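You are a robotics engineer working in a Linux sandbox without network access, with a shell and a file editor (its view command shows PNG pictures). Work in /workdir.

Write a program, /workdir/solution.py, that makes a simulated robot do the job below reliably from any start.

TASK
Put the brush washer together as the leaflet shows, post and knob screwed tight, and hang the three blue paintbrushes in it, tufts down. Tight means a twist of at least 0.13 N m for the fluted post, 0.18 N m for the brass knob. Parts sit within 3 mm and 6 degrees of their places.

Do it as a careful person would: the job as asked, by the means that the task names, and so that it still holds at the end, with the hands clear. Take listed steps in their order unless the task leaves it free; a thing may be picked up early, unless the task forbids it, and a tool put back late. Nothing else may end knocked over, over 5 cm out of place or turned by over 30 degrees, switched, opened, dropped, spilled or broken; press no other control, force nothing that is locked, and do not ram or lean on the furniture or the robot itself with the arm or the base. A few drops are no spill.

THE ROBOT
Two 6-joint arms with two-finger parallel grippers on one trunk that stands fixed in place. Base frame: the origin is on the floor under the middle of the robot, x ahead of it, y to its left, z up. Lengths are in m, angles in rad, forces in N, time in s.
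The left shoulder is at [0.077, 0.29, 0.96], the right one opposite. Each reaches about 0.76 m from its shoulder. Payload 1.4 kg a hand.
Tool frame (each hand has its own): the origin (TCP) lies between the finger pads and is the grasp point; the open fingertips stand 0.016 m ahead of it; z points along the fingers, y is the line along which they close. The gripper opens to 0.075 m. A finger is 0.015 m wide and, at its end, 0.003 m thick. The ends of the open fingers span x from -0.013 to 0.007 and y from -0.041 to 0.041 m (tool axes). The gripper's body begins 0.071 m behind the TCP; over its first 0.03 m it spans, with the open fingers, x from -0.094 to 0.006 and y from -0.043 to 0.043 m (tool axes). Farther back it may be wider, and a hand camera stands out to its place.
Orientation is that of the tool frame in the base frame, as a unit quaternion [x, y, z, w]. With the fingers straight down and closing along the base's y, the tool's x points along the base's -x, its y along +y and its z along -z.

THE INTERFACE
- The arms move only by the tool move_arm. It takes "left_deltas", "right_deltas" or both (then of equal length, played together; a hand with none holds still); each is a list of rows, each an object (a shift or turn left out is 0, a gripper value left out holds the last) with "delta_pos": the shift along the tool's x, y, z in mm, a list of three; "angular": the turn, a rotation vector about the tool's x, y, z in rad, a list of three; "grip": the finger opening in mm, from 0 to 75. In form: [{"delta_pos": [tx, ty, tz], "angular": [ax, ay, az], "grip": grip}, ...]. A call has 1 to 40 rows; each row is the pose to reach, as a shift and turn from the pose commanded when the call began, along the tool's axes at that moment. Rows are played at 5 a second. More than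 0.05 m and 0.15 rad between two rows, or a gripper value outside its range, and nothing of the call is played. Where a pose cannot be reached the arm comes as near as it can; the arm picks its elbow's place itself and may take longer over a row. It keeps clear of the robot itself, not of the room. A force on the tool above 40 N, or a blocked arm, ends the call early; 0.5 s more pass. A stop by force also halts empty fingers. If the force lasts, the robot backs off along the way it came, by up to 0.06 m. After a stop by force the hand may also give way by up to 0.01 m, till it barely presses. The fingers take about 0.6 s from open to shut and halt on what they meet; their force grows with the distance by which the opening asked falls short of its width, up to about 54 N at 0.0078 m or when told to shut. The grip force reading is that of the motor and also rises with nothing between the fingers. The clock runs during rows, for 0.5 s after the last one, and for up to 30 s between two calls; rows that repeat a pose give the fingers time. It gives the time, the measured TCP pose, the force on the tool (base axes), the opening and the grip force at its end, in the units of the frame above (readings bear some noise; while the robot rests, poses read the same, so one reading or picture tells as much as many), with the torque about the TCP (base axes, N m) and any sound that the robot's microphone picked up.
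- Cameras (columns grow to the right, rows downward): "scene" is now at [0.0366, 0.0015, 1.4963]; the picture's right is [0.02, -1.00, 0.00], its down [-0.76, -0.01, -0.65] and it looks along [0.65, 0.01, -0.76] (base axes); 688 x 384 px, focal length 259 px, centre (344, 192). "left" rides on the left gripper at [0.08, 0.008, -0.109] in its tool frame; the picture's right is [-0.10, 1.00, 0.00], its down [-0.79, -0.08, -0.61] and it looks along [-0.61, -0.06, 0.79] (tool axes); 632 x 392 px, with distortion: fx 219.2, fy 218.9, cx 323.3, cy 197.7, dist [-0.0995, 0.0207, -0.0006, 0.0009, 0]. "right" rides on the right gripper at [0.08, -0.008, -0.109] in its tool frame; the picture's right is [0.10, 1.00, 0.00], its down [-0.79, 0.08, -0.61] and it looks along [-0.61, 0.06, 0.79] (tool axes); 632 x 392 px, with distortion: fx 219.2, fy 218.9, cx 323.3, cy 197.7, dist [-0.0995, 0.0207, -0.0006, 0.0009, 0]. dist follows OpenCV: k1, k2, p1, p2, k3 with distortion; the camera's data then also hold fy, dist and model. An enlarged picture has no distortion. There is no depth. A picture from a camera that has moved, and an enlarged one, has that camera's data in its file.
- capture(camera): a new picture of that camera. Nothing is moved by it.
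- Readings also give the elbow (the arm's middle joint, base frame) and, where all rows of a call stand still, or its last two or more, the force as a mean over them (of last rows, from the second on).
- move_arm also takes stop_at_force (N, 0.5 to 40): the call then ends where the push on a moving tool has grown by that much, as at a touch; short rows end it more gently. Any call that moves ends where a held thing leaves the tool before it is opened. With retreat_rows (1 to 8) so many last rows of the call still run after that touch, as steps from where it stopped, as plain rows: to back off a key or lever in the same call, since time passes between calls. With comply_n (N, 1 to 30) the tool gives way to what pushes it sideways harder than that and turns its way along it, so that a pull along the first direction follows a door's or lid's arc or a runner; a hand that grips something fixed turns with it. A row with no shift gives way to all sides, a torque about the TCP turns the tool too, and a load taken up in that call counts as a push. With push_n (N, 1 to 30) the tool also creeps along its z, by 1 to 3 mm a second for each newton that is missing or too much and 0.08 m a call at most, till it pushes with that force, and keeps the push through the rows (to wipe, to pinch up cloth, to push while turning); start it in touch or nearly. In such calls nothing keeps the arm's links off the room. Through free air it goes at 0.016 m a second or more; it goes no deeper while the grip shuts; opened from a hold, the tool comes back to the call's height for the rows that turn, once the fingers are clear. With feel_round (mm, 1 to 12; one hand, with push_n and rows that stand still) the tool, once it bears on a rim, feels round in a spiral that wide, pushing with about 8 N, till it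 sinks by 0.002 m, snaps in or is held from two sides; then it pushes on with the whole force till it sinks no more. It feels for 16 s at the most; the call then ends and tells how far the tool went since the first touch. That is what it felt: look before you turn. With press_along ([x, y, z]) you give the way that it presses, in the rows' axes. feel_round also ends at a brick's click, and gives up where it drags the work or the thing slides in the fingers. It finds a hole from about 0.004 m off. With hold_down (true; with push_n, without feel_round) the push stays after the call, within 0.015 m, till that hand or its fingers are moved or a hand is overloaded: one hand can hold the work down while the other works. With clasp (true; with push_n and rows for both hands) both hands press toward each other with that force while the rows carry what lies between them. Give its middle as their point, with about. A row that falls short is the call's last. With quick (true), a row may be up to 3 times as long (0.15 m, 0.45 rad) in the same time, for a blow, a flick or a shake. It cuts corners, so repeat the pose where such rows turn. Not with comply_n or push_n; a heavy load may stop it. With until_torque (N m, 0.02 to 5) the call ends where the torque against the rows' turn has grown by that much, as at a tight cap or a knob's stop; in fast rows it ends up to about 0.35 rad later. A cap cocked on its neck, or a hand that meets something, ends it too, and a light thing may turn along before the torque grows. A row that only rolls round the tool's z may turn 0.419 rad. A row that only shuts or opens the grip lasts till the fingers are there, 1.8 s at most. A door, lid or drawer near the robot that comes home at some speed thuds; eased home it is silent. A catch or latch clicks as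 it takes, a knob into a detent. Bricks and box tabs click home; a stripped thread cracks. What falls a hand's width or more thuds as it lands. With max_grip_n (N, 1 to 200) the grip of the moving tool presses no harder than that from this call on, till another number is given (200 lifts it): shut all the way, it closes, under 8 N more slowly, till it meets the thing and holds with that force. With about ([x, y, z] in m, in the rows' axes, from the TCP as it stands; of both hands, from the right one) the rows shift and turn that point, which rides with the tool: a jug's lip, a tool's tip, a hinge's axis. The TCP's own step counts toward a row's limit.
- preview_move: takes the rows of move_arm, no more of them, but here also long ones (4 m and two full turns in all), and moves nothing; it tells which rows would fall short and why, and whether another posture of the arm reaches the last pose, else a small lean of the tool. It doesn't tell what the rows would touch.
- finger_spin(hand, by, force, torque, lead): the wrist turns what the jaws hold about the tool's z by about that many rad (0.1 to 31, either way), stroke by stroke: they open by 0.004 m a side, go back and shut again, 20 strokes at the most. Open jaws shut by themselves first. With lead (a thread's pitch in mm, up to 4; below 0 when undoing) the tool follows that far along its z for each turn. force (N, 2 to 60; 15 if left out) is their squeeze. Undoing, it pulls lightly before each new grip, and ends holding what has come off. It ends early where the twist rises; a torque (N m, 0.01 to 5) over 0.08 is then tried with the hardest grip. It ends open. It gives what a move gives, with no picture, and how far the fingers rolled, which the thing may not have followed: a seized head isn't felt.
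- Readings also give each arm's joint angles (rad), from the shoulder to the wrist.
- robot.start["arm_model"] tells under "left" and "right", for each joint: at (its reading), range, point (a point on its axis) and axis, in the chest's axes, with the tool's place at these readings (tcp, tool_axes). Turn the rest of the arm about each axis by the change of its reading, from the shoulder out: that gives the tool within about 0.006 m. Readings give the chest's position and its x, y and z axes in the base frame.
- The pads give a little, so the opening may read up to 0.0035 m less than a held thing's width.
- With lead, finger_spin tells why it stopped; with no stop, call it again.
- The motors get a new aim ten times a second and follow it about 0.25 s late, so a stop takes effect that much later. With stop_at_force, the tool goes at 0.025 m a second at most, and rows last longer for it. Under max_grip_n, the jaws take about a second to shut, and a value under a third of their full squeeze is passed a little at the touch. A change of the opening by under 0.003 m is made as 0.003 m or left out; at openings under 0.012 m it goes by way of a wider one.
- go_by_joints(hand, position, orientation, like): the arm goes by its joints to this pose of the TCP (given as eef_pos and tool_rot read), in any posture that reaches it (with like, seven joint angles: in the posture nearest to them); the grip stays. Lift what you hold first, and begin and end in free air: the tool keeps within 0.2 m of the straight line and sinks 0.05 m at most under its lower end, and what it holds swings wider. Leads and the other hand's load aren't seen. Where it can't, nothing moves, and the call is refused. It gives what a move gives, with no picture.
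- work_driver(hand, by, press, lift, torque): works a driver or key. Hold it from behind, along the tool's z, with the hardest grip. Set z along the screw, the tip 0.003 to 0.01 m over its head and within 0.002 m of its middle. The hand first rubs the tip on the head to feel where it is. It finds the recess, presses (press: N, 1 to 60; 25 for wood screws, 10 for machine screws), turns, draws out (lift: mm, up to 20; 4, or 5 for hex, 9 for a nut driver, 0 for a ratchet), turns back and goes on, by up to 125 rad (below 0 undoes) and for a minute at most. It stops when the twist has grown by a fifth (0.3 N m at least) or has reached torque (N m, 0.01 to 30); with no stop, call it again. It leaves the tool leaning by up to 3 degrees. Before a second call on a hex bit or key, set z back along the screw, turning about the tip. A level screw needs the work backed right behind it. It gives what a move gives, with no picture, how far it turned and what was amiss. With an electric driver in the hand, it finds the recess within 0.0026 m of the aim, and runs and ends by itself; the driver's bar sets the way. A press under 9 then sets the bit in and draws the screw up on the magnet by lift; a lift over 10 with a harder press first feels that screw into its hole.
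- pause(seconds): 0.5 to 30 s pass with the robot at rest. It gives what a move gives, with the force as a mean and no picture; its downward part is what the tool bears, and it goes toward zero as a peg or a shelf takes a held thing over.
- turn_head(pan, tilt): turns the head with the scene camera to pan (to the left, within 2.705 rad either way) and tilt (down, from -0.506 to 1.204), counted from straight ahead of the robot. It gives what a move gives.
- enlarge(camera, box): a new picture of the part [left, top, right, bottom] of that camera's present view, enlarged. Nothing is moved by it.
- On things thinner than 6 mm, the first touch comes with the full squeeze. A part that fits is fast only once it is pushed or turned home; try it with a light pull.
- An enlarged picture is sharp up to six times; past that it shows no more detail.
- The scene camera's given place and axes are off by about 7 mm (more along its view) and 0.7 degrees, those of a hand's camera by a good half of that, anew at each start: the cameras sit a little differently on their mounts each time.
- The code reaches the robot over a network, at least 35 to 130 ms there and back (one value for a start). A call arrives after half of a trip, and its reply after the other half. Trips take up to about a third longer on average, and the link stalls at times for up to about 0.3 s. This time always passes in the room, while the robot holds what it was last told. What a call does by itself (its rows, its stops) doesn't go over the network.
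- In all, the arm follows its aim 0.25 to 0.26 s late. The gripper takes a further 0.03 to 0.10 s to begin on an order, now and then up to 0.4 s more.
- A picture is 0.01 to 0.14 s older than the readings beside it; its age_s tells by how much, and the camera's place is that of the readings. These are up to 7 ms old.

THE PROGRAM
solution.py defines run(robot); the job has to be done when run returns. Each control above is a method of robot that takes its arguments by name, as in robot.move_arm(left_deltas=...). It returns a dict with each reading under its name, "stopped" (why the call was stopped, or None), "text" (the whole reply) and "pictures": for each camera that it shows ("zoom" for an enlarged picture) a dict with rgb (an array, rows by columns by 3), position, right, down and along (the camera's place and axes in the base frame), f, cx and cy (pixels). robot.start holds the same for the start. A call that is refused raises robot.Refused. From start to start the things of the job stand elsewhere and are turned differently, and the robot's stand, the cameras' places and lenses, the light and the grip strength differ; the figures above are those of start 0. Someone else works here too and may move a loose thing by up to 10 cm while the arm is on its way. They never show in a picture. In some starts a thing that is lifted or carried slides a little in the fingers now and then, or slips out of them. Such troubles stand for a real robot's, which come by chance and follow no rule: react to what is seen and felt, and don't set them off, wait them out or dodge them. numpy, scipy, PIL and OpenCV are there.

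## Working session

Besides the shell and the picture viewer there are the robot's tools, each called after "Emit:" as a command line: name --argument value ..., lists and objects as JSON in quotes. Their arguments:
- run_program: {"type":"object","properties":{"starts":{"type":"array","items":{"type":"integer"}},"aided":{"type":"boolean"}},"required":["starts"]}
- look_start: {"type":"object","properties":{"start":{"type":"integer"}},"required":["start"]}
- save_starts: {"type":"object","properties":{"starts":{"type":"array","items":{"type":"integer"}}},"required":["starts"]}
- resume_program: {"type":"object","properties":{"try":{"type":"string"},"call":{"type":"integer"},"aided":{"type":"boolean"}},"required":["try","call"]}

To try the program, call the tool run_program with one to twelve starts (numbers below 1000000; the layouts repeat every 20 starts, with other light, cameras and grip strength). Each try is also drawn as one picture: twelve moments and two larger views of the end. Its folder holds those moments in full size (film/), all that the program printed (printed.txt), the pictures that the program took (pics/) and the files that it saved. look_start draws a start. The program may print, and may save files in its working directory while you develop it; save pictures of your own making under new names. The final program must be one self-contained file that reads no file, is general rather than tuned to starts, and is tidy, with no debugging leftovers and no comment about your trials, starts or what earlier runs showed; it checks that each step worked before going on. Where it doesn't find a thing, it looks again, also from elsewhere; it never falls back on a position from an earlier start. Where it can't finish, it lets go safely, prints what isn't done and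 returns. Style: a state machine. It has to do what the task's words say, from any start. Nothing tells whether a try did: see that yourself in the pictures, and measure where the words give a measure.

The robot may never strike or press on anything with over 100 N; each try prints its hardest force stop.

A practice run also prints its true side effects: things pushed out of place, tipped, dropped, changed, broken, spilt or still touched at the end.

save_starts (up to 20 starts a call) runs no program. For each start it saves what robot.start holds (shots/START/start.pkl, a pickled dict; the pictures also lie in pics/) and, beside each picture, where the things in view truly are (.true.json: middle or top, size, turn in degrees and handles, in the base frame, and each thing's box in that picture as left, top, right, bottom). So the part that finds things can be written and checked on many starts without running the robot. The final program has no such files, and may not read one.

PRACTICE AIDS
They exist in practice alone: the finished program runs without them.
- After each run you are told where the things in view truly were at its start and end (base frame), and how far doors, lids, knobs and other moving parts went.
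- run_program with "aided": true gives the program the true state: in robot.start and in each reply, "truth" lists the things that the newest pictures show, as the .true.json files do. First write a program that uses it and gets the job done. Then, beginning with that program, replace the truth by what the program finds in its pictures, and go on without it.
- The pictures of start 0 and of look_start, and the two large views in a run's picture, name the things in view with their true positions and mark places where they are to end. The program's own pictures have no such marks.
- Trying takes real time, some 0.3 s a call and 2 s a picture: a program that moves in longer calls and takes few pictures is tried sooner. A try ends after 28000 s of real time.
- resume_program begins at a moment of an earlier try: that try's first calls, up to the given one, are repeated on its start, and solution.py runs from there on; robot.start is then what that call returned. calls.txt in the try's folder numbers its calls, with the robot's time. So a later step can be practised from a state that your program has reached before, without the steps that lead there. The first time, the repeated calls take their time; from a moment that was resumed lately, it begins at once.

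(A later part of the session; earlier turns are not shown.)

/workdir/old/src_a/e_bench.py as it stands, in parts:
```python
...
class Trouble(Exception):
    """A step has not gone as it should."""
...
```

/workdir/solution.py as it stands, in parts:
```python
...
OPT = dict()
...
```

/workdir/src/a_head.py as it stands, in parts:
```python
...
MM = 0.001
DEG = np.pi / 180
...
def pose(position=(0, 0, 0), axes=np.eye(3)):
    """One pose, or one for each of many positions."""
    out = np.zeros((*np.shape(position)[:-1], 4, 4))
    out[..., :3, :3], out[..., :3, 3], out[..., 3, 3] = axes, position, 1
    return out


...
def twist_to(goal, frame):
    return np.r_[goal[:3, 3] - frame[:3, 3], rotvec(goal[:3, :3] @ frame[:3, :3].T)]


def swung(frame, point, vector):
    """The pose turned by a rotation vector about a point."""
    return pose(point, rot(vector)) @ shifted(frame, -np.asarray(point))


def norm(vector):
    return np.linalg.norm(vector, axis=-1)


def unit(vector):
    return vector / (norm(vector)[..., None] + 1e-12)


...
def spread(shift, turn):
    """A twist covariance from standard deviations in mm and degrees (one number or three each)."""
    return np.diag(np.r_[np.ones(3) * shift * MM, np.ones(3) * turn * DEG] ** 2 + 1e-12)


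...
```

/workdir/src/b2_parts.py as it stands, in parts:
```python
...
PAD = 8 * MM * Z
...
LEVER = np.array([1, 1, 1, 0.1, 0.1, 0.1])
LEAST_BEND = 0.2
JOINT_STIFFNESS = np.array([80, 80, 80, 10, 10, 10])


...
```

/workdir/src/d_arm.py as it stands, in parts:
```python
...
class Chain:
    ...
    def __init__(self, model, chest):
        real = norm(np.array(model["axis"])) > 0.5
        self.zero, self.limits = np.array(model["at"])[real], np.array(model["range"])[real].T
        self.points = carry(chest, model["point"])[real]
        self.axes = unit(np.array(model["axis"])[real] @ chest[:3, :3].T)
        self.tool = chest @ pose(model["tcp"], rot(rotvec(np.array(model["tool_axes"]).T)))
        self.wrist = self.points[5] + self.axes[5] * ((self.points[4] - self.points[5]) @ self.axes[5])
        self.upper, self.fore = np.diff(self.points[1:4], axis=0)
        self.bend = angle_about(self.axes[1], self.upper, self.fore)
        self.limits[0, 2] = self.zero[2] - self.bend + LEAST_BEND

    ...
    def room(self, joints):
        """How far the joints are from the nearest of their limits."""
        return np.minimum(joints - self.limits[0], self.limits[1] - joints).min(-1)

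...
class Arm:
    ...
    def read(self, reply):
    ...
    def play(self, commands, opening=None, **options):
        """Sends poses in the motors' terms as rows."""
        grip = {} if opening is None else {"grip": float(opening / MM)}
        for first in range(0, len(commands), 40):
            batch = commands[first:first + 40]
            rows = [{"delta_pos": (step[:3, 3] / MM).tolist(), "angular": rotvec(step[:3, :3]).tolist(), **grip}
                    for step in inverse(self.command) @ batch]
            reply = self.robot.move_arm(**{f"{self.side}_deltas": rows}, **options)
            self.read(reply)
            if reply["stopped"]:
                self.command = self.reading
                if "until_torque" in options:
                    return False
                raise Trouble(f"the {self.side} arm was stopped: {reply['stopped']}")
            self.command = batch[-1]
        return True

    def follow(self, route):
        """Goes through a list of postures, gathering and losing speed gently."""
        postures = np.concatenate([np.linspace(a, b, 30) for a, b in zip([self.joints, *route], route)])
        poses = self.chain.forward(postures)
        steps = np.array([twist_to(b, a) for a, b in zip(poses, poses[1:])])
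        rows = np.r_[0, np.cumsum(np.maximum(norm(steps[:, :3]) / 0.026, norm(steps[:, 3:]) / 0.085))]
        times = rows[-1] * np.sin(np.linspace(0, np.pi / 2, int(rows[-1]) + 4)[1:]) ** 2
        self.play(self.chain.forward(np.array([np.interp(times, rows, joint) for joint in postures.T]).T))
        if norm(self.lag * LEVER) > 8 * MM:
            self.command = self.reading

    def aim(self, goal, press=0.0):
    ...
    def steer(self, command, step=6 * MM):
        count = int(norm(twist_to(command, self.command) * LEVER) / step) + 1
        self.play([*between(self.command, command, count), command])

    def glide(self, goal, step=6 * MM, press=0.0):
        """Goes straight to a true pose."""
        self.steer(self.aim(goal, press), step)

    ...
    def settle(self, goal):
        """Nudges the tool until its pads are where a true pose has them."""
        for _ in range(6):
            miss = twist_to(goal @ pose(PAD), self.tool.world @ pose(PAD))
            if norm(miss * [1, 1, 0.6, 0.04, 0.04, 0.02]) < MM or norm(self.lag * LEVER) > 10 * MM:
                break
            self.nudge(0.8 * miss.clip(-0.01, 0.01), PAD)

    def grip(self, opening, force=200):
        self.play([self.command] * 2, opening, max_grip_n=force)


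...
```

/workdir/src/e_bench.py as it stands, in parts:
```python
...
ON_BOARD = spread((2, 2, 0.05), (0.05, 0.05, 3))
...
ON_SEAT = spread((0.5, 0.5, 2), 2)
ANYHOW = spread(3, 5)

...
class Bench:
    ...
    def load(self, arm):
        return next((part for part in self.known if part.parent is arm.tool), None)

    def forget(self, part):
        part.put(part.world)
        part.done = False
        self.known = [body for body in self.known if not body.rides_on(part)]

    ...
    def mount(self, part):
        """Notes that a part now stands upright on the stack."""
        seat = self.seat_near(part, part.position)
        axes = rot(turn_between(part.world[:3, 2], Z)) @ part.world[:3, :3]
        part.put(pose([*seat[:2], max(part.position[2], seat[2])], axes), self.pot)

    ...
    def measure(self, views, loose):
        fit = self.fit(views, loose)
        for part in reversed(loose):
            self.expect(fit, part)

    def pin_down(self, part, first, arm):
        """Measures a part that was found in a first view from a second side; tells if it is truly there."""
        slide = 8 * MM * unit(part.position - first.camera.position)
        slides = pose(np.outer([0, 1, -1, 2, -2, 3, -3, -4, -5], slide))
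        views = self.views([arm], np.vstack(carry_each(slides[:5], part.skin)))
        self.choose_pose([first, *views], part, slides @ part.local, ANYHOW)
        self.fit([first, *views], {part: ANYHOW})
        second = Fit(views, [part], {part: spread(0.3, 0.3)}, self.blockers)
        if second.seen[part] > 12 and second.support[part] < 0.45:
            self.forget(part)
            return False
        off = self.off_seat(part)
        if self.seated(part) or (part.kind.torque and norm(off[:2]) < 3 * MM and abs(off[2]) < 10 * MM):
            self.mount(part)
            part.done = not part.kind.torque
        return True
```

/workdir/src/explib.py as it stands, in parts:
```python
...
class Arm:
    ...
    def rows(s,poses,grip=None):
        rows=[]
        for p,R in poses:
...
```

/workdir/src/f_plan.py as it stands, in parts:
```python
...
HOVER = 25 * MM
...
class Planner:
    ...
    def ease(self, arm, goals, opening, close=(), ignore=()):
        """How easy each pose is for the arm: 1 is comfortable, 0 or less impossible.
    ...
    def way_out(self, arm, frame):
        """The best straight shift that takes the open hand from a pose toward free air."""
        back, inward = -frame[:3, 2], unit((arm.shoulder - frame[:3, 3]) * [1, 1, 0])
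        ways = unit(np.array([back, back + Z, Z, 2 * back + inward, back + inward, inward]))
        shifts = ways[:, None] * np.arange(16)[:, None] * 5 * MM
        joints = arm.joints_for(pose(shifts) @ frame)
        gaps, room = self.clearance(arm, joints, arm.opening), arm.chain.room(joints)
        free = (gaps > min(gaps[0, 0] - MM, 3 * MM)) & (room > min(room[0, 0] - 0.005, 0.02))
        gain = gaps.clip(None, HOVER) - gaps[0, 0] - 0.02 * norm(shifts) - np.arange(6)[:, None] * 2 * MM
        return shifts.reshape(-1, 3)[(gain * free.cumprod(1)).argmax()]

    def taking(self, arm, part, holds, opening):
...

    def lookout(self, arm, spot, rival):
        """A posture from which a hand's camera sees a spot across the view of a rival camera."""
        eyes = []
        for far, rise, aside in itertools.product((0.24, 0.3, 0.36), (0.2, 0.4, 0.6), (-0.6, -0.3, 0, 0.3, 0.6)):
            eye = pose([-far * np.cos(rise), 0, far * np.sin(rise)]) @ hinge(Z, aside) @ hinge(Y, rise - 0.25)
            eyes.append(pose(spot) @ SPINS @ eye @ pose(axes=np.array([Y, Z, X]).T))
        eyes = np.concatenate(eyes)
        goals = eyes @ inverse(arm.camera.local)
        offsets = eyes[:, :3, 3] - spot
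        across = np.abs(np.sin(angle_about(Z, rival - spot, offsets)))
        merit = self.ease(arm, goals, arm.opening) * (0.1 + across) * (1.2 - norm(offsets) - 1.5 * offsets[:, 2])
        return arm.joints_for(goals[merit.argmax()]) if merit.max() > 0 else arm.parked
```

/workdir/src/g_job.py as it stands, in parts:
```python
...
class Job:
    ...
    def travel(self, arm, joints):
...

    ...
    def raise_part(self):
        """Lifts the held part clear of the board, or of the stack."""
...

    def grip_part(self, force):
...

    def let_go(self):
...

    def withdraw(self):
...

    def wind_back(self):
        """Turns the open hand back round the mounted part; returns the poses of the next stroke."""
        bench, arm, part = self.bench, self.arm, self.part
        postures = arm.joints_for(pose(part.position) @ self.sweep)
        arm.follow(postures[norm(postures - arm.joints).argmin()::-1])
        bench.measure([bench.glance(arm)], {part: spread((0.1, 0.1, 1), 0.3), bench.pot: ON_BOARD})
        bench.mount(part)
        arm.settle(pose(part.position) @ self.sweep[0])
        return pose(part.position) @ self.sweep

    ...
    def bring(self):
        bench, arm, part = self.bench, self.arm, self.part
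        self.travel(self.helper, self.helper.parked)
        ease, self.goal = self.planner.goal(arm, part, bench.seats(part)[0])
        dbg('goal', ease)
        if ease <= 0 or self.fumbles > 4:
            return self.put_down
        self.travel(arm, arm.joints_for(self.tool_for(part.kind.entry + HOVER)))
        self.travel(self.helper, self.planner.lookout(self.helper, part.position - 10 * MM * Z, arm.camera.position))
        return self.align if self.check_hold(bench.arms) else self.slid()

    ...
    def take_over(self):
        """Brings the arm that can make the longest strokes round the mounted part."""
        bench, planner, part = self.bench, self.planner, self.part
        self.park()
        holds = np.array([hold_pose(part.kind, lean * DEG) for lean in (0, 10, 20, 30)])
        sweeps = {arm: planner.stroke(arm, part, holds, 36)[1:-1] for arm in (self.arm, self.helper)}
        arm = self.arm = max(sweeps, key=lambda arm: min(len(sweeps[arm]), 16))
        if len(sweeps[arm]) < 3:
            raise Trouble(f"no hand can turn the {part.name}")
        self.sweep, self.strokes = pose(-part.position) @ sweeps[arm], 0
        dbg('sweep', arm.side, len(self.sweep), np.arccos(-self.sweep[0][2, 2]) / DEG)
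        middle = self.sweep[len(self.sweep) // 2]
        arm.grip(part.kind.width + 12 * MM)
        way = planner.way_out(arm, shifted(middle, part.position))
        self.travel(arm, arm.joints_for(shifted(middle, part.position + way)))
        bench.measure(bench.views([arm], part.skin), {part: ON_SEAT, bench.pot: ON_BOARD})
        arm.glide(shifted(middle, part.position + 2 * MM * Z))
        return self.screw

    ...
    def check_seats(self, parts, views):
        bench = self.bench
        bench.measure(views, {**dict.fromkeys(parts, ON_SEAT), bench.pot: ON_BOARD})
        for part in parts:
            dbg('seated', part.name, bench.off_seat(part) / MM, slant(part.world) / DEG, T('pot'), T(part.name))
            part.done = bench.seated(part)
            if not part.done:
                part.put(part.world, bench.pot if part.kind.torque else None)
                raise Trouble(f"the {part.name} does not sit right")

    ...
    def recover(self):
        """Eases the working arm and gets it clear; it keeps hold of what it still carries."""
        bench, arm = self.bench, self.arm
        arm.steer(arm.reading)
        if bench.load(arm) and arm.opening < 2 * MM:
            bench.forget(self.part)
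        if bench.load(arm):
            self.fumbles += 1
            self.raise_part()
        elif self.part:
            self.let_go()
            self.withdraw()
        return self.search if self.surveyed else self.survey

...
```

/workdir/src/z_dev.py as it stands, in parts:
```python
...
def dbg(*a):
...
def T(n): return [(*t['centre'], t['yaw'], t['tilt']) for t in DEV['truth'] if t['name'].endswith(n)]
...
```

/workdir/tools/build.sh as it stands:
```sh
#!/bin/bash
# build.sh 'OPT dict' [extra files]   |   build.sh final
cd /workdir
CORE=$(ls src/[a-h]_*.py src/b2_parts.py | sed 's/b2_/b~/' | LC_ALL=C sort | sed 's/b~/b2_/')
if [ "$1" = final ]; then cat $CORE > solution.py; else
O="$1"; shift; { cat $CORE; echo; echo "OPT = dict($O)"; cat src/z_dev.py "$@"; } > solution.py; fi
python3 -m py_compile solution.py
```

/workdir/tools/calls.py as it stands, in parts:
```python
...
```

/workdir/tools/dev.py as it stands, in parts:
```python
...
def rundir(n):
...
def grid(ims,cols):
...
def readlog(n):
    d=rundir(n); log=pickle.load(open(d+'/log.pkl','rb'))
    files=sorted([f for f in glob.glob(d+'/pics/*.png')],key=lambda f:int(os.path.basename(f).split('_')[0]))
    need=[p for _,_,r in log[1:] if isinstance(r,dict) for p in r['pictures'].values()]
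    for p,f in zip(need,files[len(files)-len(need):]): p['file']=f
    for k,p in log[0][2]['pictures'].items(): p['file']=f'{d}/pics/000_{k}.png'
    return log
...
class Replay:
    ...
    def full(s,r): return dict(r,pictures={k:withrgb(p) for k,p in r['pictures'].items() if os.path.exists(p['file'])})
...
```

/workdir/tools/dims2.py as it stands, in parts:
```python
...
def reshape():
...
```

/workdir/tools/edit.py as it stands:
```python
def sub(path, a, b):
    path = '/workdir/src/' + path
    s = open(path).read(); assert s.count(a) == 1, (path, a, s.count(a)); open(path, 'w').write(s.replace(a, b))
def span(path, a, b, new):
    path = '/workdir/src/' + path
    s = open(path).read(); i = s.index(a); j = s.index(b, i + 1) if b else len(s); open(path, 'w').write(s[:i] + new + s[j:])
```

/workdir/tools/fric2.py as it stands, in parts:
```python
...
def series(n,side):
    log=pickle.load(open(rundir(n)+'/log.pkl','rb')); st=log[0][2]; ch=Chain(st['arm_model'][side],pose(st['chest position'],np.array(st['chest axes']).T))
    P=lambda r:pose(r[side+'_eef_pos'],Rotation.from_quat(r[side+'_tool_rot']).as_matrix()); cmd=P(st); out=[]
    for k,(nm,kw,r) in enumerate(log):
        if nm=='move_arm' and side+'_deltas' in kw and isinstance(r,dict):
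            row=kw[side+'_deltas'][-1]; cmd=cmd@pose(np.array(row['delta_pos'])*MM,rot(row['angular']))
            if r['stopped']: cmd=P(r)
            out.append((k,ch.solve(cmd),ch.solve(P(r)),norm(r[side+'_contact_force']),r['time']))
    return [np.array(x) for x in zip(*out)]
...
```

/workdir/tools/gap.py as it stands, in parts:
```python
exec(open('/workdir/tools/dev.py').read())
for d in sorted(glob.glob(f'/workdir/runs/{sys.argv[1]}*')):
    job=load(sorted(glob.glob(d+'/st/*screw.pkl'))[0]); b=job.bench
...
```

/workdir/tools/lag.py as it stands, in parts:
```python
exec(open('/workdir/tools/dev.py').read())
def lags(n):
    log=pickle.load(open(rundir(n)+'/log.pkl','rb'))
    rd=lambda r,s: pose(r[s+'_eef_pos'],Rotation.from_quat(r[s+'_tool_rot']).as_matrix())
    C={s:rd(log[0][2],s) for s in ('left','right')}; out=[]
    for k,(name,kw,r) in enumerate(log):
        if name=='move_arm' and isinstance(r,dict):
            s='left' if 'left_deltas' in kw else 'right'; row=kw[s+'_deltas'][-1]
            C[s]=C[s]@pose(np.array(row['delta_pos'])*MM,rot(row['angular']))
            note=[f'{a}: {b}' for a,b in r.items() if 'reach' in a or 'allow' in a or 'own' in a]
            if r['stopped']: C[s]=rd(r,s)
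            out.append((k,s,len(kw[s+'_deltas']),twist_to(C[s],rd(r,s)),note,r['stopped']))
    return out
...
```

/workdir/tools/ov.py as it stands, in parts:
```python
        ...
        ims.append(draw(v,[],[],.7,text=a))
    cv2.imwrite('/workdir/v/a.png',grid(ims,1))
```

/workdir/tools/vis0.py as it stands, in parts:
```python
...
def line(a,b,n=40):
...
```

```bash
cd /workdir; cat > /tmp/e.py <<'E'
exec(open('/workdir/tools/edit.py').read())
sub('b2_parts.py','LEAST_BEND = 0.2\n','LEAST_BEND = 0.2\nLEAST_SHOULDER_PITCH = -0.9\n')
sub('d_arm.py','self.limits[0, 2] = self.zero[2] - self.bend + LEAST_BEND','self.limits[0, 1:3] = LEAST_SHOULDER_PITCH, self.zero[2] - self.bend + LEAST_BEND')
sub('d_arm.py','''            if reply["stopped"]:
                self.command = self.reading
                if "until_torque" in options:
                    return False
                raise Trouble(f"the {self.side} arm was stopped: {reply['stopped']}")
''','''            if reply["stopped"] or "out of reach" in reply["text"]:
                self.command, reason = self.reading, reply["stopped"] or "fell short"
                if "until_torque" in options and "torque" in reason:
                    return False
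                raise Trouble(f"the {self.side} arm {reason}")
''')
sub('d_arm.py','''"""Sends poses in the motors' terms as rows."""''','''"""Sends poses in the motors' terms as rows; tells if they ran without a stop on torque."""''')
sub('d_arm.py','''        if norm(self.lag * LEVER) > 8 * MM:
            self.command = self.reading
''','')
sub('d_arm.py','''        """Nudges the tool until its pads are where a true pose has them."""
        for _ in range(6):
            miss = twist_to(goal @ pose(PAD), self.tool.world @ pose(PAD))
            if norm(miss * [1, 1, 0.6, 0.04, 0.04, 0.02]) < MM or norm(self.lag * LEVER) > 10 * MM:
''','''        """Nudges the tool until its pads are where a true pose has them, or something holds it back."""
        unhindered = self.lag
        for _ in range(6):
            miss = twist_to(goal @ pose(PAD), self.tool.world @ pose(PAD))
            if norm(miss * [1, 1, 0.6, 0.04, 0.04, 0.02]) < MM or norm((self.lag - unhindered) * LEVER) > 10 * MM:
''')
sub('f_plan.py','''        free = (gaps > min(gaps[0, 0] - MM, 3 * MM)) & (room > min(room[0, 0] - 0.005, 0.02))
        gain = gaps.clip(None, HOVER) - gaps[0, 0] - 0.02 * norm(shifts) - np.arange(6)[:, None] * 2 * MM
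        return shifts.reshape(-1, 3)[(gain * free.cumprod(1)).argmax()]
''','''        reached = (room > min(room[0, 0] - 0.005, 0.02)).cumprod(1)
        scrape = np.maximum.accumulate(min(gaps[0, 0] - 0.5 * MM, 3 * MM) - gaps, 1).clip(0)
        gain = gaps.clip(None, HOVER) - gaps[0, 0] - 0.02 * norm(shifts) - np.arange(6)[:, None] * 2 * MM
        return shifts.reshape(-1, 3)[(gain * reached / (1 + 2 * scrape / MM)).argmax()]
''')
sub('f_plan.py','''    def lookout(self, arm, spot, rival):
        """A posture from which a hand's camera sees a spot across the view of a rival camera."""
''','''    def lookout(self, arm, spot, rival, descent=0.0):
        """A posture from which a hand's camera sees a spot across the view of a rival camera.

        It leaves the other arm room for a descent.
        """
''')
sub('f_plan.py','''        merit = self.ease(arm, goals, arm.opening) * (0.1 + across) * (1.2 - norm(offsets) - 1.5 * offsets[:, 2])
''','''        ease = np.min([self.ease(arm, pose(rise * Z) @ goals, arm.opening) for rise in {0, descent / 2, descent}], 0)
        merit = ease * (0.1 + across) * (1.2 - norm(offsets) - 1.5 * offsets[:, 2])
''')
sub('g_job.py','''        self.travel(self.helper, self.planner.lookout(self.helper, part.position - 10 * MM * Z, arm.camera.position))
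''','''        spot, descent = part.position - 10 * MM * Z, self.height - part.kind.seat
        self.travel(self.helper, self.planner.lookout(self.helper, spot, arm.camera.position, descent))
''')
sub('e_bench.py','ANYHOW = ','ON_THREAD = spread((0.1, 0.1, 1.5), 0.3)\nANYHOW = ')
sub('g_job.py','{part: spread((0.1, 0.1, 1), 0.3), bench.pot: ON_BOARD}','{part: ON_THREAD, bench.pot: ON_BOARD}')
sub('g_job.py','''{part: ON_SEAT, bench.pot: ON_BOARD})
        arm.glide''','''{part: ON_THREAD, bench.pot: ON_BOARD})
        bench.mount(part)
        arm.glide''')
sub('g_job.py','''        bench.measure(views, {**dict.fromkeys(parts, ON_SEAT), bench.pot: ON_BOARD})
''','''        loose = {part: ON_THREAD if part.kind.torque else ON_SEAT for part in parts}
        bench.measure(views, {**loose, bench.pot: ON_BOARD})
''')
sub('g_job.py','''        arm.steer(arm.reading)
        if bench.load(arm) and arm.opening < 2 * MM:
            bench.forget(self.part)
        if bench.load(arm):
            self.fumbles += 1
''','''        if bench.load(arm) and arm.opening < 2 * MM:
            bench.forget(self.part)
        if bench.load(arm):
            self.fumbles += 1
            arm.steer(arm.reading)
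''')
sub('g_job.py','np.arccos(-self.sweep[0][2, 2]) / DEG','np.arccos(-0.9999 * self.sweep[0][2, 2]) / DEG')
E
python3 /tmp/e.py; tools/build.sh ""; for k in 102 338 365 397; do python3 tools/calls.py 19.31 $((k-1)) $((k+2)) | cut -c1-210; done; grep -n 'left the tool' runs/019_start31/dbg.txt | cut -c1-100
```

```text
101 enlarge {'camera': 'left', 'box': [272, 103, 378, 279]}
102 l 18 [ 151.1 -264.  -128.4] [17.8  2.  43.8]  {} -> [296.1 403.6 880.1] [-0.38 -0.12  2.34  0.6   1.72  0.41] [0.1, 0.6, 0.7] [0.01, 0.01, 0.03] 0.0 15.8 stopped in row 6 (left hand): the held thing left th
103 l 2 [0. 0. 0.] [0. 0. 0.]  {} -> [295.9 404.1 880.1] [-0.38 -0.12  2.34  0.6   1.73  0.41] [0.3, -0.9, -0.2] [-0.03, -0.01, -0.02] 0.0 15.7 
104 l 2 [-0.2  0.5  0.1] [0. 0. 0.]  {} -> [295.7 404.1 880. ] [-0.38 -0.12  2.34  0.6   1.73  0.41] [-0.1, 0.1, 0.7] [0.0, -0.01, 0.04] 0.0 15.6 
337 enlarge {'camera': 'left', 'box': [271, 130, 376, 206]}
338 l 19 [  74.7 -239.7 -169.4] [14.   0.2 34. ]  {} -> [314.5 372.2 859.4] [-0.25 -0.04  2.36  0.52  1.73  0.42] [-0.8, -0.4, -0.3] [0.02, -0.04, 0.0] 0.0075 0.1 stopped in row 6 (left hand): the held thing le
339 l 2 [0. 0. 0.] [0. 0. 0.]  {} -> [314.8 372.2 859.6] [-0.24 -0.04  2.36  0.52  1.73  0.42] [-0.2, -0.3, -0.6] [0.0, 0.0, -0.02] 0.0 0.1 
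340 l 2 [-0.3 -0.2 -0.1] [-0.  -0.2  0.1]  {} -> [314.9 372.  859.6] [-0.24 -0.04  2.36  0.52  1.73  0.42] [-0.7, 0.3, 0.0] [0.02, 0.0, -0.01] 0.0 0.0 
364 l 2 [0. 0. 0.] [ 0. -0. -0.] 0.0 {'max_grip_n': 30} -> [310.6 374.8 762.3] [-0.34  0.27  2.52  0.11  1.31 -0.83] [0.0, 0.6, -0.7] [0.0, 0.01, 0.0] 0.027 28.7 
365 l 6 [ -9.2   0.1 -23.9] [ 0.  0. -0.]  {} -> [310.5 375.5 783.5] [-0.34  0.19  2.49  0.22  1.3  -0.84] [1.4, -0.1, -0.6] [0.02, 0.02, 0.04] 0.0 0.0 stopped in row 5 (left hand): the held thing left the tool
366 l 2 [0. 0. 0.] [0. 0. 0.]  {} -> [310.6 375.3 783.5] [-0.34  0.19  2.49  0.22  1.3  -0.84] [-0.6, -0.6, -0.8] [-0.01, 0.0, 0.0] 0.0 0.0 
367 l 2 [-0.2 -0.1  0.1] [ 0.  -0.   0.1]  {} -> [310.6 375.2 783.5] [-0.34  0.19  2.49  0.22  1.3  -0.84] [0.3, 1.2, -0.3] [0.01, -0.04, -0.04] 0.0 0.0 
396 enlarge {'camera': 'left', 'box': [271, 129, 376, 206]}
397 l 19 [-222.6 -204.2  -58.5] [-11.   -0.6 -30.9]  {} -> [364.3 209.7 923.6] [0.29 0.1  1.93 0.83 1.62 0.14] [0.2, -0.2, 0.7] [0.02, -0.03, -0.02] 0.0013 0.1 stopped in row 13 (left hand): the held thing left
398 l 2 [0. 0. 0.] [0. 0. 0.]  {} -> [364.2 209.8 923.5] [0.29 0.1  1.93 0.83 1.62 0.14] [0.5, -0.3, -0.5] [-0.02, 0.02, 0.01] 0.0 45.6 
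399 l 2 [0.1 0.1 0.1] [0. 0. 0.]  {} -> [364.2 209.8 923.5] [0.29 0.1  1.93 0.83 1.62 0.14] [-0.1, 0.3, 0.0] [0.0, -0.02, 0.02] 0.0 45.4 
220:[102 168s] STOP stopped in row 6 (left hand): the held thing left the tool; the commanded pose i
221:[102 168s] TROUBLE bring the left arm was stopped: stopped in row 6 (left hand): the held thing 
474:[338 603s] STOP stopped in row 6 (left hand): the held thing left the tool; the commanded pose i
475:[338 603s] TROUBLE bring the left arm was stopped: stopped in row 6 (left hand): the held thing 
515:[365 636s] STOP stopped in row 5 (left hand): the held thing left the tool; the commanded pose i
516:[365 636s] TROUBLE lift the left arm was stopped: stopped in row 5 (left hand): the held thing l
568:[397 682s] STOP stopped in row 13 (left hand): the held thing left the tool; the commanded pose 
570:[397 682s] TROUBLE bring the left arm was stopped: stopped in row 13 (left hand): the held thing
```

```bash
cd /workdir; cat > /tmp/e.py <<'E'
exec(open('/workdir/tools/edit.py').read())
span('g_job.py','''        if bench.load(arm) and arm.opening < 2 * MM:''','''        return self.search if self.surveyed''','''        arm.steer(arm.reading)
        if bench.load(arm) and arm.opening < 2 * MM:
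            bench.forget(self.part)
        if bench.load(arm):
            self.fumbles += 1
            self.raise_part()
        elif self.part:
            arm.grip(self.part.kind.width + 12 * MM)
            self.withdraw()
''')
sub('e_bench.py','''        slide = 8 * MM * unit(part.position - first.camera.position)
        slides = pose(np.outer([0, 1, -1, 2, -2, 3, -3, -4, -5], slide))
''','''        slides = pose(np.outer(sorted(range(-12, 7), key=abs), 9 * MM * unit(part.position - first.camera.position)))
''')
E
python3 /tmp/e.py; tools/build.sh ""; cat > tools/curve.py <<'E'
exec(open('/workdir/tools/dev.py').read())
ims=[]
for d in sorted(glob.glob(f'/workdir/runs/{sys.argv[1]}*')):
    log=pickle.load(open(d+'/log.pkl','rb')); st=sorted((int(os.path.basename(f)[:4]),os.path.basename(f)[5:-4]) for f in glob.glob(d+'/st/*'))
    im=np.full((260,380,3),255,np.uint8); curves={}
    for a,name in st:
        if name!='tighten': continue
        b=min(k for k,_ in st if k>a); part=load(f'{d}/st/{a:04d}_tighten.pkl').part.name; pot=None
        for k in range(a,b):
            n,kw,r=log[k]; T={t['name'].split()[-1]:t['yaw'] for t in r.get('truth') or []}; pot=T.get('pot',pot)
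            if n=='move_arm' and part in T:
                s='left' if 'left_deltas' in kw else 'right'
                if r[s+'_contact_force'][2]>12: curves.setdefault(part,[]).append((T[part]-(pot or -90),r[s+'_moment'][2]))
    for y in (0,.1,.2,.3,.4): cv2.line(im,(0,int(230-y*500)),(380,int(230-y*500)),(200,200,200),1)
    for x in range(0,91,15): cv2.line(im,(370-4*x,0),(370-4*x,260),(200,200,200),1)
    for (part,c),col in zip(curves.items(),((255,0,0),(0,0,255))):
        c=np.array(c); x=(c[:,0]-c[-1,0]+180)%360-180
        cv2.polylines(im,[np.int32(np.c_[370-4*x,230-500*c[:,1]])],False,col,1,cv2.LINE_AA)
    cv2.putText(im,d[-7:],(3,14),0,.5,(0,0,0)); ims.append(im)
cv2.imwrite('/workdir/v/a.png',grid(ims,4))
E
python3 tools/curve.py 019
```

```text
(no output)
```

View /workdir/v/a.png

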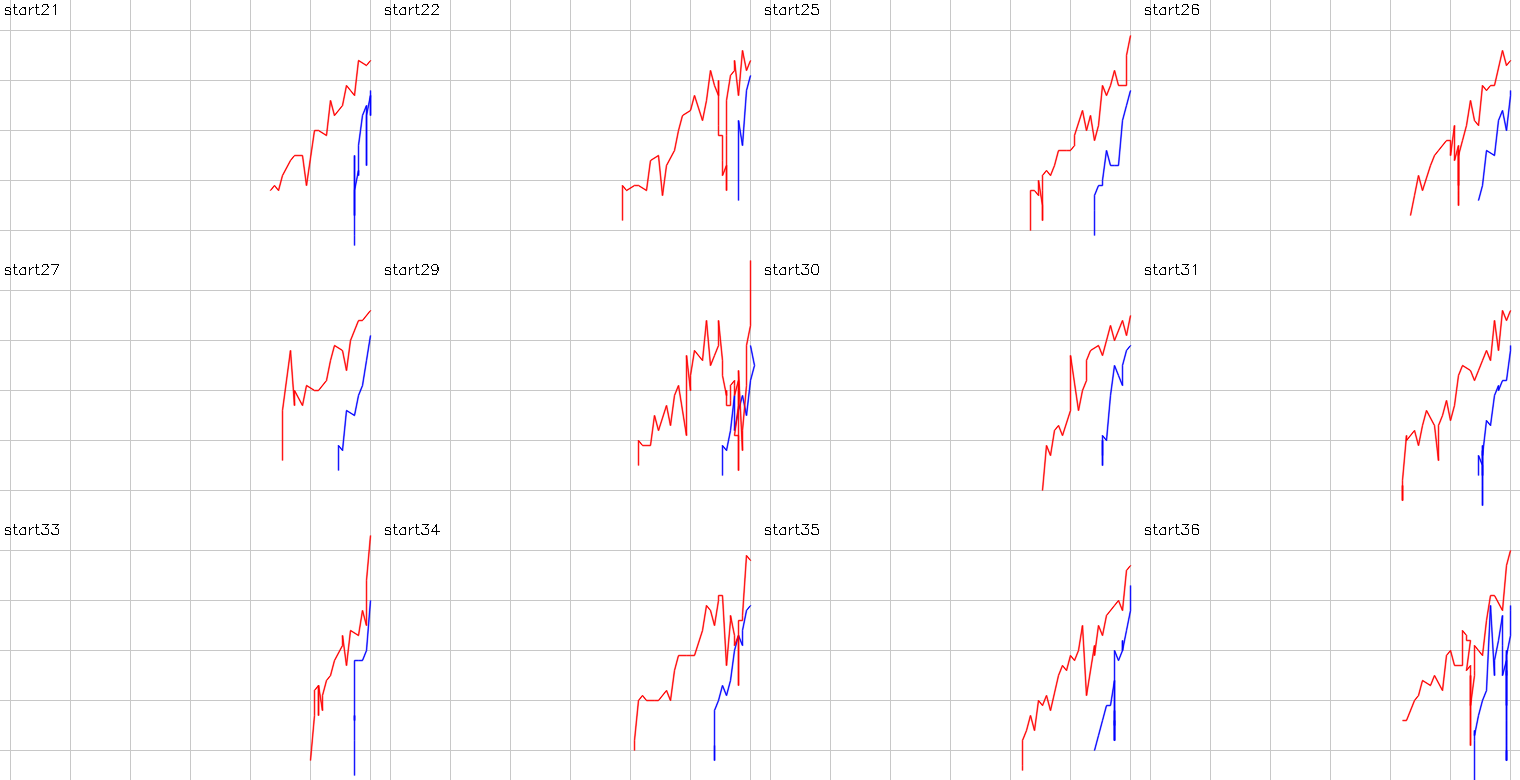

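```bash
cd /workdir; cat > tools/yaws.py <<'E'
exec(open('/workdir/tools/dev.py').read())
for n in sys.argv[1:]:
    d=rundir(n); log=pickle.load(open(d+'/log.pkl','rb')); st=dict(sorted((int(os.path.basename(f)[:4]),os.path.basename(f)[5:-4]) for f in glob.glob(d+'/st/*')))
    first=min(k for k,v in st.items() if v=='tighten'); last={}; state=''; out=[]
    for k,(nm,kw,r) in enumerate(log):
        state=st.get(k-1,state)
        if k<first-4: continue
        T={t['name'].split()[-1]:int(t['yaw']) for t in r.get('truth') or [] if t['name'].split()[-1] in ('pot','sieve','post','disc','knob')}
        ch={a:b for a,b in T.items() if last.get(a)!=b}; last.update(T)
        if nm=='move_arm' and (set(ch)-{'knob','disc'} or (state=='tighten' and ch)):
            s='left' if 'left_deltas' in kw else 'right'; out.append(f"{k}{state[:3]} M{r[s+'_moment'][2]} F{r[s+'_contact_force'][2]:.0f} "+' '.join(f'{a[:3]}{b}' for a,b in ch.items()))
    print(n,' | '.join(out))
E
python3 tools/yaws.py 19.21 19.27 19.33
```

```text
19.21 215scr M-0.03 F-1 sie125 dis144 pos60 kno-81 pot-90 | 217scr M-0.01 F0 sie126 pos-105 pot-88 | 224tig M-0.04 F-0 sie127 pos-104 | 230tig M0.12 F23 sie126 pos-105 | 233tig M0.23 F22 pos-106 | 234tig M0.25 F24 pos-107 | 235tig M0.13 F23 pos-108 pot-89 | 237tig M0.27 F23 pos-109 | 238tig M0.23 F23 sie125 | 240tig M0.08 F-0 pos-110 | 403scr M0.05 F6 sie124 kno-48 | 427scr M0.03 F0 pot-90 | 442scr M0.06 F6 pos-111 kno74 | 450scr M0.0 F0 pos-110 | 452scr M0.04 F3 pos-111 kno-124 | 501tig M0.08 F24 kno-94 | 502tig M0.09 F24 dis54 pos-112 kno-95 | 503tig M0.08 F24 dis53 pos-113 kno-96 | 504tig M0.11 F23 sie123 dis52 pos-114 kno-97 | 505tig M0.14 F23 dis51 kno-99 | 506tig M0.15 F24 dis50 pos-115 kno-100 | 507tig M0.15 F23 pos-116 kno-102 | 508tig M0.09 F22 dis49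 kno-103 | 509tig M0.2 F24 dis48 pos-117 kno-105 | 510tig M0.2 F23 dis47 pos-118 kno-106 | 511tig M0.19 F24 dis46 kno-108 | 512tig M0.26 F23 dis45 pos-119 kno-109 | 513tig M0.23 F24 sie122 dis44 pos-120 kno-110 | 514tig M0.25 F23 dis43 pos-121 kno-112 | 515tig M0.29 F23 dis42 kno-113 | 516tig M0.28 F23 pos-122 kno-115 pot-91 | 517tig M0.27 F23 dis41 pos-123 kno-116 | 518tig M0.34 F24 dis40 kno-117 | 519tig M0.33 F24 sie121 dis39 pos-124 kno-119 | 520tig M0.34 F23 dis38 kno-120 | 521tig M0.03 F0 sie120 dis36 pos-126 kno-123 pot-92
19.27 235scr M0.02 F0 sie-23 dis45 pos-91 kno-144 pot-90 | 237scr M0.01 F0 sie-22 pos-145 | 243tig M-0.01 F-0 pos-144 pot-89 | 244tig M0.04 F24 pos-145 pot-90 | 246tig M0.08 F23 pos-146 | 247tig M0.16 F25 sie-23 pos-147 | 248tig M0.15 F23 pos-149 | 249tig M0.19 F23 pos-150 | 250tig M0.21 F24 pos-151 | 251tig M0.26 F24 pos-152 | 252tig M0.31 F23 pos-153 | 253tig M0.04 F-0 sie-25 pos-155 pot-91 | 411scr M-0.03 F2 pot-92 | 412scr M-0.05 F-1 pot-91 | 418scr M0.07 F6 kno-79 pot-92 | 456scr M-0.05 F-2 sie-23 pos-156 kno-147 pot-89 | 465tig M0.06 F23 dis-39 | 467tig M0.28 F25 dis-40 pos-157 kno-149 | 468tig M0.17 F25 dis-41 pos-158 kno-150 | 469tig M0.2 F24 dis-42 pos-159 kno-151 pot-90 | 470tig M0.17 F24 sie-24 dis-43 kno-153 | 471tig M0.21 F23 dis-44 pos-160 kno-154 | 472tig M0.2 F24 dis-45 pos-161 kno-156 | 473tig M0.2 F24 kno-157 | 474tig M0.22 F23 dis-46 pos-162 kno-159 | 475tig M0.26 F25 dis-47 pos-163 kno-160 | 476tig M0.29 F23 dis-48 kno-161 | 477tig M0.28 F24 sie-25 dis-49 pos-164 kno-163 | 478tig M0.24 F24 kno-164 | 479tig M0.3 F24 dis-50 pos-165 kno-165 | 480tig M0.34 F24 dis-51 pos-166 kno-167 | 481tig M0.34 F23 dis-52 kno-168 | 482tig M0.36 F24 dis-53 pos-167 kno-170 | 483tig M0.1 F-0 sie-27 dis-55 pos-169 kno-172 pot-91 | 605low M-0.01 F2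 sie-26 pos-168 kno-171
19.33 211scr M0.0 F-0 sie-13 dis177 pos53 kno-11 pot-91 | 213scr M0.01 F-0 sie-10 pos-104 pot-89 | 227tig M0.18 F22 pos-105 | 228tig M0.18 F23 pos-106 | 229tig M0.2 F22 sie-11 pos-107 | 230tig M0.3 F23 pos-108 | 232tig M0.02 F1 sie-12 pos-110 pot-90 | 322low M-0.04 F4 sie-13 | 329eng M0.01 F1 kno-106 pot-91 | 345scr M0.04 F8 pos-111 kno55 | 455scr M-0.07 F0 sie-10 dis176 kno12 pot-88 | 462tig M-0.02 F24 pos-110 kno13 | 463tig M0.07 F22 pos-111 kno12 | 464tig M0.12 F24 dis175 | 465tig M0.13 F23 sie-11 kno11 | 466tig M0.07 F22 dis174 pos-112 | 468tig M0.08 F22 kno10 | 469tig M0.11 F22 dis173 | 470tig M0.14 F23 pos-113 kno9 | 471tig M0.15 F22 dis172 kno8 | 472tig M0.18 F22 dis171 pos-114 kno7 | 473tig M0.21 F22 dis170 pos-115 kno5 | 475tig M0.17 F22 sie-12 dis169 kno4 | 476tig M0.24 F22 pos-116 kno3 | 477tig M0.23 F24 dis168 kno1 | 478tig M0.28 F22 dis167 pos-117 kno0 | 479tig M0.25 F24 dis166 pos-118 kno-1 | 480tig M0.34 F24 dis165 kno-2 pot-89 | 481tig M0.43 F23 pos-119 kno-3 | 482tig M0.0 F1 sie-14 dis163 pos-120 kno-5 pot-90 | 545low M0.02 F2 dis162 pos-121 kno-6
```

```bash
cd /workdir; ls runs/019_start21/st | grep release | head -4; cat > src/x6.py <<'E'
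# dev only: tighten again after a wait, logging the true angles
def _probe(job, wait, limit, press=25, sense=1, steps=30):
    arm, part = job.arm, job.part
    job.let_go()
    for _ in range(wait // 30): job.bench.robot.pause(seconds=30)
    poses = job.wind_back(); start = poses[0]
    if sense < 0: start = poses[4]; arm.glide(start); arm.settle(start)
    job.grip_part(200); M = [0, 0]; out = []; r0 = arm.reading
    for angle in np.arange(steps) * 1.5 * DEG:
        turned = swung(start, part.position, -sense * angle * Z); arm.glide(turned, 3 * MM, press=press); M.append(sense * arm.moment[2])
        y = {n: int(T(n)[0][3]) if T(n) else '' for n in ('pot', 'post', 'knob')}
        out.append(f"{twist_to(arm.reading, r0)[5] / DEG:.0f}:{M[-1]:.2f}/{y['pot']}/{y['post']}" + (f"/{y['knob']}" if part.name == 'knob' else ''))
        if np.mean(M[-3:]) > limit: break
    arm.glide(turned, 3 * MM); dbg('PROBE', part.name, wait, limit, press, sense, ' '.join(out))
def _script(job):
    _probe(job, 0, 0.25); _probe(job, 240, 0.25); _probe(job, 0, 0.33); _probe(job, 0, 0.2, sense=-1)
OPT['script'] = _script
E
tools/build.sh "resume='/workdir/runs/019_start21/st/0240_release.pkl', fits=0" src/x6.py
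```

```text
0081_release.pkl
0240_release.pkl
0312_release.pkl
0521_release.pkl
```

Emit:
resume_program --try "019_start21" --call 240 --aided true

```text
start 21: the program ran to its end; ended at 947 s after 143 calls; force stops 0; side effects: washer post is still touched; picture: runs/020_start21/film.png
truly, at the start (base frame, m): washer sieve middle [0.365, 0.074, 0.753], turned 89.0 degrees; brush holder disc middle [0.592, 0.252, 0.752], turned 144.0 degrees; blue paintbrush middle [0.459, -0.265, 0.758], turned -90.0 degrees; blue paintbrush middle [0.459, -0.34, 0.758], turned -90.0 degrees; blue paintbrush middle [0.459, -0.415, 0.758], turned -90.0 degrees; fluted post middle [0.39, 0.215, 0.787], turned -90.0 degrees; brass knob middle [0.454, 0.228, 0.75], turned -81.0 degrees; washer pot middle [0.47, -0.095, 0.767], turned -90.0 degrees; brush washer board middle [0.44, -0.095, 0.744], turned -90.0 degrees
truly, at the end (base frame, m): washer sieve middle [0.471, -0.095, 0.772], turned 121.0 degrees; brush holder disc middle [0.592, 0.252, 0.752], turned 144.0 degrees; blue paintbrush middle [0.46, -0.264, 0.758], turned -90.0 degrees; blue paintbrush middle [0.46, -0.339, 0.758], turned -90.0 degrees; blue paintbrush middle [0.46, -0.414, 0.758], turned -90.0 degrees; fluted post middle [0.47, -0.094, 0.829], turned -115.0 degrees; brass knob middle [0.454, 0.228, 0.75], turned -81.0 degrees; washer pot middle [0.47, -0.095, 0.768], turned -92.0 degrees; brush washer board middle [0.44, -0.095, 0.744], turned -90.0 degrees; brush washer leaflet middle [0.736, -0.085, 0.863], turned -89.0 degrees
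```

```bash
cd /workdir; grep PROBE runs/020_start21/dbg.txt; python3 tools/calls.py 19.21 223 240 | awk '{print $1, $0}' | sed 's/.*->//' | cut -c1-150
```

```text
[38 558s] PROBE post 0 0.25 25 1 0:0.00/-89/-110 -1:0.07/-89/-110 -2:0.03/-89/-110 -4:0.04/-89/-110 -5:0.01/-89/-110 -7:0.00/-89/-110 -8:0.04/-89/-110 -9:0.08/-89/-110 -11:0.21/-89/-110 -12:0.14/-89/-110 -13:0.15/-89/-110 -14:0.23/-89/-111 -16:0.18/-89/-111 -17:0.25/-89/-111 -19:0.24/-89/-111 -20:0.25/-89/-111 -22:0.23/-89/-112 -24:0.23/-90/-112 -25:0.24/-90/-112 -26:0.16/-90/-112 -28:0.15/-90/-112 -30:0.13/-90/-112 -31:0.06/-90/-112 -33:0.12/-90/-112 -34:0.10/-90/-112 -36:0.04/-90/-113 -38:0.00/-90/-113 -39:0.04/-90/-113 -41:0.09/-90/-113 -42:0.11/-90/-113
[75 847s] PROBE post 240 0.25 25 1 -0:0.01/-90/-113 -1:0.07/-90/-113 -2:0.12/-90/-113 -4:0.07/-90/-113 -5:0.05/-90/-113 -7:0.00/-90/-113 -9:0.05/-90/-113 -10:0.04/-90/-113 -11:0.01/-90/-113 -12:0.10/-90/-113 -14:0.08/-90/-113 -15:0.12/-90/-113 -16:0.19/-90/-113 -18:0.19/-90/-113 -19:0.22/-90/-114 -20:0.27/-90/-114 -21:0.23/-90/-114 -23:0.26/-91/-114
[114 901s] PROBE post 0 0.33 25 1 0:0.01/-92/-116 -0:0.18/-92/-116 -2:0.16/-92/-116 -3:0.13/-92/-116 -6:0.10/-92/-116 -7:0.07/-92/-116 -8:0.05/-92/-116 -10:0.02/-92/-116 -11:0.02/-92/-116 -13:0.01/-92/-116 -14:0.03/-92/-116 -16:0.07/-92/-116 -17:0.09/-92/-116 -18:0.11/-92/-116 -20:0.17/-92/-116 -21:0.19/-92/-116 -22:0.24/-92/-117 -23:0.27/-92/-117 -25:0.27/-92/-117 -26:0.22/-92/-117 -28:0.24/-92/-117 -29:0.23/-92/-118 -31:0.21/-92/-118 -33:0.19/-92/-118 -34:0.16/-92/-118 -36:0.15/-92/-118 -37:0.14/-92/-118 -39:0.10/-92/-118 -41:0.07/-92/-118 -42:0.05/-92/-118
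[143 947s] PROBE post 0 0.2 25 -1 -0:0.03/-92/-118 0:0.05/-92/-118 1:0.18/-92/-118 3:0.17/-92/-118 4:0.14/-92/-118 5:0.14/-92/-117 7:0.10/-92/-117 8:0.19/-92/-117 10:0.17/-92/-117 12:0.08/-92/-117 14:0.03/-92/-117 15:0.01/-92/-117 17:-0.06/-92/-117 18:0.08/-92/-117 20:0.02/-92/-117 21:0.16/-92/-117 22:0.27/-92/-117 23:0.17/-92/-117
 [471.5 -93.6 827.7] [ 0.55  0.82  1.28  1.05  1.55 -1.68] [-0.3, 0.8, -0.7] [0.0, -0.01, -0.04] 0.0319 0.2 
 [471.3 -93.6 828.7] [ 0.55  0.81  1.29  1.04  1.55 -1.68] [1.3, 1.5, -0.2] [-0.16, 0.11, -0.04] 0.0186 51.2 
 [468.4 -95.3 822.8] [ 0.55  0.82  1.29  1.04  1.54 -1.68] [-0.4, -0.3, 24.2] [0.03, 0.04, -0.03] 0.0186 51.2 
 [468.2 -94.4 823. ] [ 0.55  0.83  1.28  1.05  1.54 -1.66] [-0.1, 0.8, 24.1] [0.07, -0.05, -0.01] 0.0186 51.2 
 [467.8 -93.9 822.8] [ 0.56  0.83  1.27  1.05  1.54 -1.64] [-0.1, 0.8, 23.1] [0.11, -0.06, 0.15] 0.0186 50.7 
 [469.3 -93.5 823.6] [ 0.55  0.84  1.25  1.06  1.54 -1.62] [-1.4, -0.1, 23.5] [0.1, -0.04, 0.03] 0.0182 50.8 
 [469.2 -93.5 823.2] [ 0.55  0.84  1.25  1.06  1.54 -1.59] [-0.5, -0.2, 23.1] [0.04, -0.06, 0.08] 0.0182 50.9 
 [469.2 -93.2 823.2] [ 0.56  0.85  1.24  1.07  1.55 -1.57] [-0.8, 0.5, 22.9] [-0.01, 0.02, 0.12] 0.0182 50.6 
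 [469.3 -94.7 822.7] [ 0.55  0.85  1.24  1.07  1.55 -1.55] [-0.1, 0.0, 23.4] [0.09, -0.06, 0.11] 0.0182 50.9 
 [469.7 -94.2 823. ] [ 0.55  0.86  1.22  1.08  1.55 -1.53] [-0.4, 0.1, 23.0] [0.13, -0.06, 0.17] 0.0182 50.9 
 [469.6 -93.9 823. ] [ 0.55  0.87  1.21  1.08  1.55 -1.5 ] [-0.2, -0.8, 22.2] [0.18, -0.08, 0.23] 0.0182 50.9 
 [469.6 -93.9 822.9] [ 0.55  0.87  1.2   1.08  1.55 -1.48] [-0.7, 0.0, 24.0] [0.1, -0.07, 0.25] 0.0182 50.7 
 [470.  -94.4 822.7] [ 0.55  0.88  1.19  1.09  1.55 -1.45] [-0.8, -0.6, 22.9] [0.19, -0.24, 0.13] 0.0182 50.7 
 [469.7 -94.2 822.6] [ 0.55  0.88  1.19  1.09  1.55 -1.43] [0.0, 0.0, 23.6] [0.05, -0.1, 0.23] 0.0186 51.6 
 [469.9 -94.2 822.5] [ 0.55  0.88  1.19  1.09  1.55 -1.41] [0.1, -0.9, 23.2] [0.09, -0.06, 0.27] 0.0186 51.2 
 [469.2 -94.7 821.8] [ 0.55  0.89  1.17  1.1   1.55 -1.38] [-0.4, -0.4, 23.0] [0.08, -0.09, 0.23] 0.0186 50.8 
 [469.9 -94.3 822.1] [ 0.55  0.9   1.16  1.1   1.56 -1.35] [-0.1, 0.1, 23.2] [0.13, -0.2, 0.28] 0.0186 50.4 
 [471.4 -94.7 826.2] [ 0.55  0.89  1.16  1.1   1.56 -1.33] [-0.8, -1.0, -0.2] [-0.15, 0.01, 0.08] 0.0186 51.5 
```

```bash
cd /workdir; cat > /tmp/q.py <<'E'
exec(open('/workdir/tools/dev.py').read())
o=[]
for d in sorted(glob.glob('/workdir/runs/01[789]*')):
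    log=pickle.load(open(d+'/log.pkl','rb')); o.append((d.split('start')[1],[max(r.get(s+'_grip_force',0) for _,_,r in log if isinstance(r,dict)) for s in ('left','right')]))
print(o)
E
python3 /tmp/q.py; sed -i 's/^    _probe(job, 0, 0.25); .*/    for p in (25, 15, 8, 15): _probe(job, 0, 0.4, press=p)/' src/x6.py; sed -i "s/out.append(f\"{twist_to(arm.reading, r0)\[5\] \/ DEG:.0f}:/out.append(f\"z{twist_to(arm.reading, r0)[2] \/ MM:.0f}:/" src/x6.py; tools/build.sh "resume='/workdir/runs/019_start21/st/0240_release.pkl', fits=0" src/x6.py
```

```text
[('0', [32.4, 54.8]), ('12', [58.0, 28.7]), ('3', [54.5, 28.4]), ('4', [55.7, 28.1]), ('14', [57.4, 57.6]), ('15', [38.6, 53.9]), ('8', [56.7, 56.4]), ('9', [36.6, 0.2]), ('21', [29.2, 51.8]), ('22', [54.9, 32.7]), ('25', [57.7, 28.8]), ('26', [51.5, 30.5]), ('27', [57.8, 28.6]), ('29', [51.8, 30.4]), ('30', [31.2, 53.8]), ('31', [59.7, 29.7]), ('33', [28.5, 58.6]), ('34', [57.6, 57.5]), ('35', [27.2, 54.7]), ('36', [56.7, 28.4])]
```

Emit:
resume_program --try "019_start21" --call 240 --aided true

```text
start 21: the program ran to its end; ended at 704 s after 156 calls; force stops 0; side effects: washer post is still touched; picture: runs/021_start21/film.png
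truly, at the start (base frame, m): washer sieve middle [0.365, 0.074, 0.753], turned 89.0 degrees; brush holder disc middle [0.592, 0.252, 0.752], turned 144.0 degrees; blue paintbrush middle [0.459, -0.265, 0.758], turned -90.0 degrees; blue paintbrush middle [0.459, -0.34, 0.758], turned -90.0 degrees; blue paintbrush middle [0.459, -0.415, 0.758], turned -90.0 degrees; fluted post middle [0.39, 0.215, 0.787], turned -90.0 degrees; brass knob middle [0.454, 0.228, 0.75], turned -81.0 degrees; washer pot middle [0.47, -0.095, 0.767], turned -90.0 degrees; brush washer board middle [0.44, -0.095, 0.744], turned -90.0 degrees
truly, at the end (base frame, m): washer sieve middle [0.469, -0.087, 0.771], turned 67.0 degrees; brush holder disc middle [0.592, 0.252, 0.752], turned 144.0 degrees; fluted post middle [0.469, -0.086, 0.828], turned -173.0 degrees; brass knob middle [0.454, 0.228, 0.75], turned -81.0 degrees; washer pot middle [0.469, -0.086, 0.768], turned -143.0 degrees; brush washer board middle [0.44, -0.095, 0.744], turned -90.0 degrees; brush washer leaflet middle [0.736, -0.085, 0.863], turned -89.0 degrees
```

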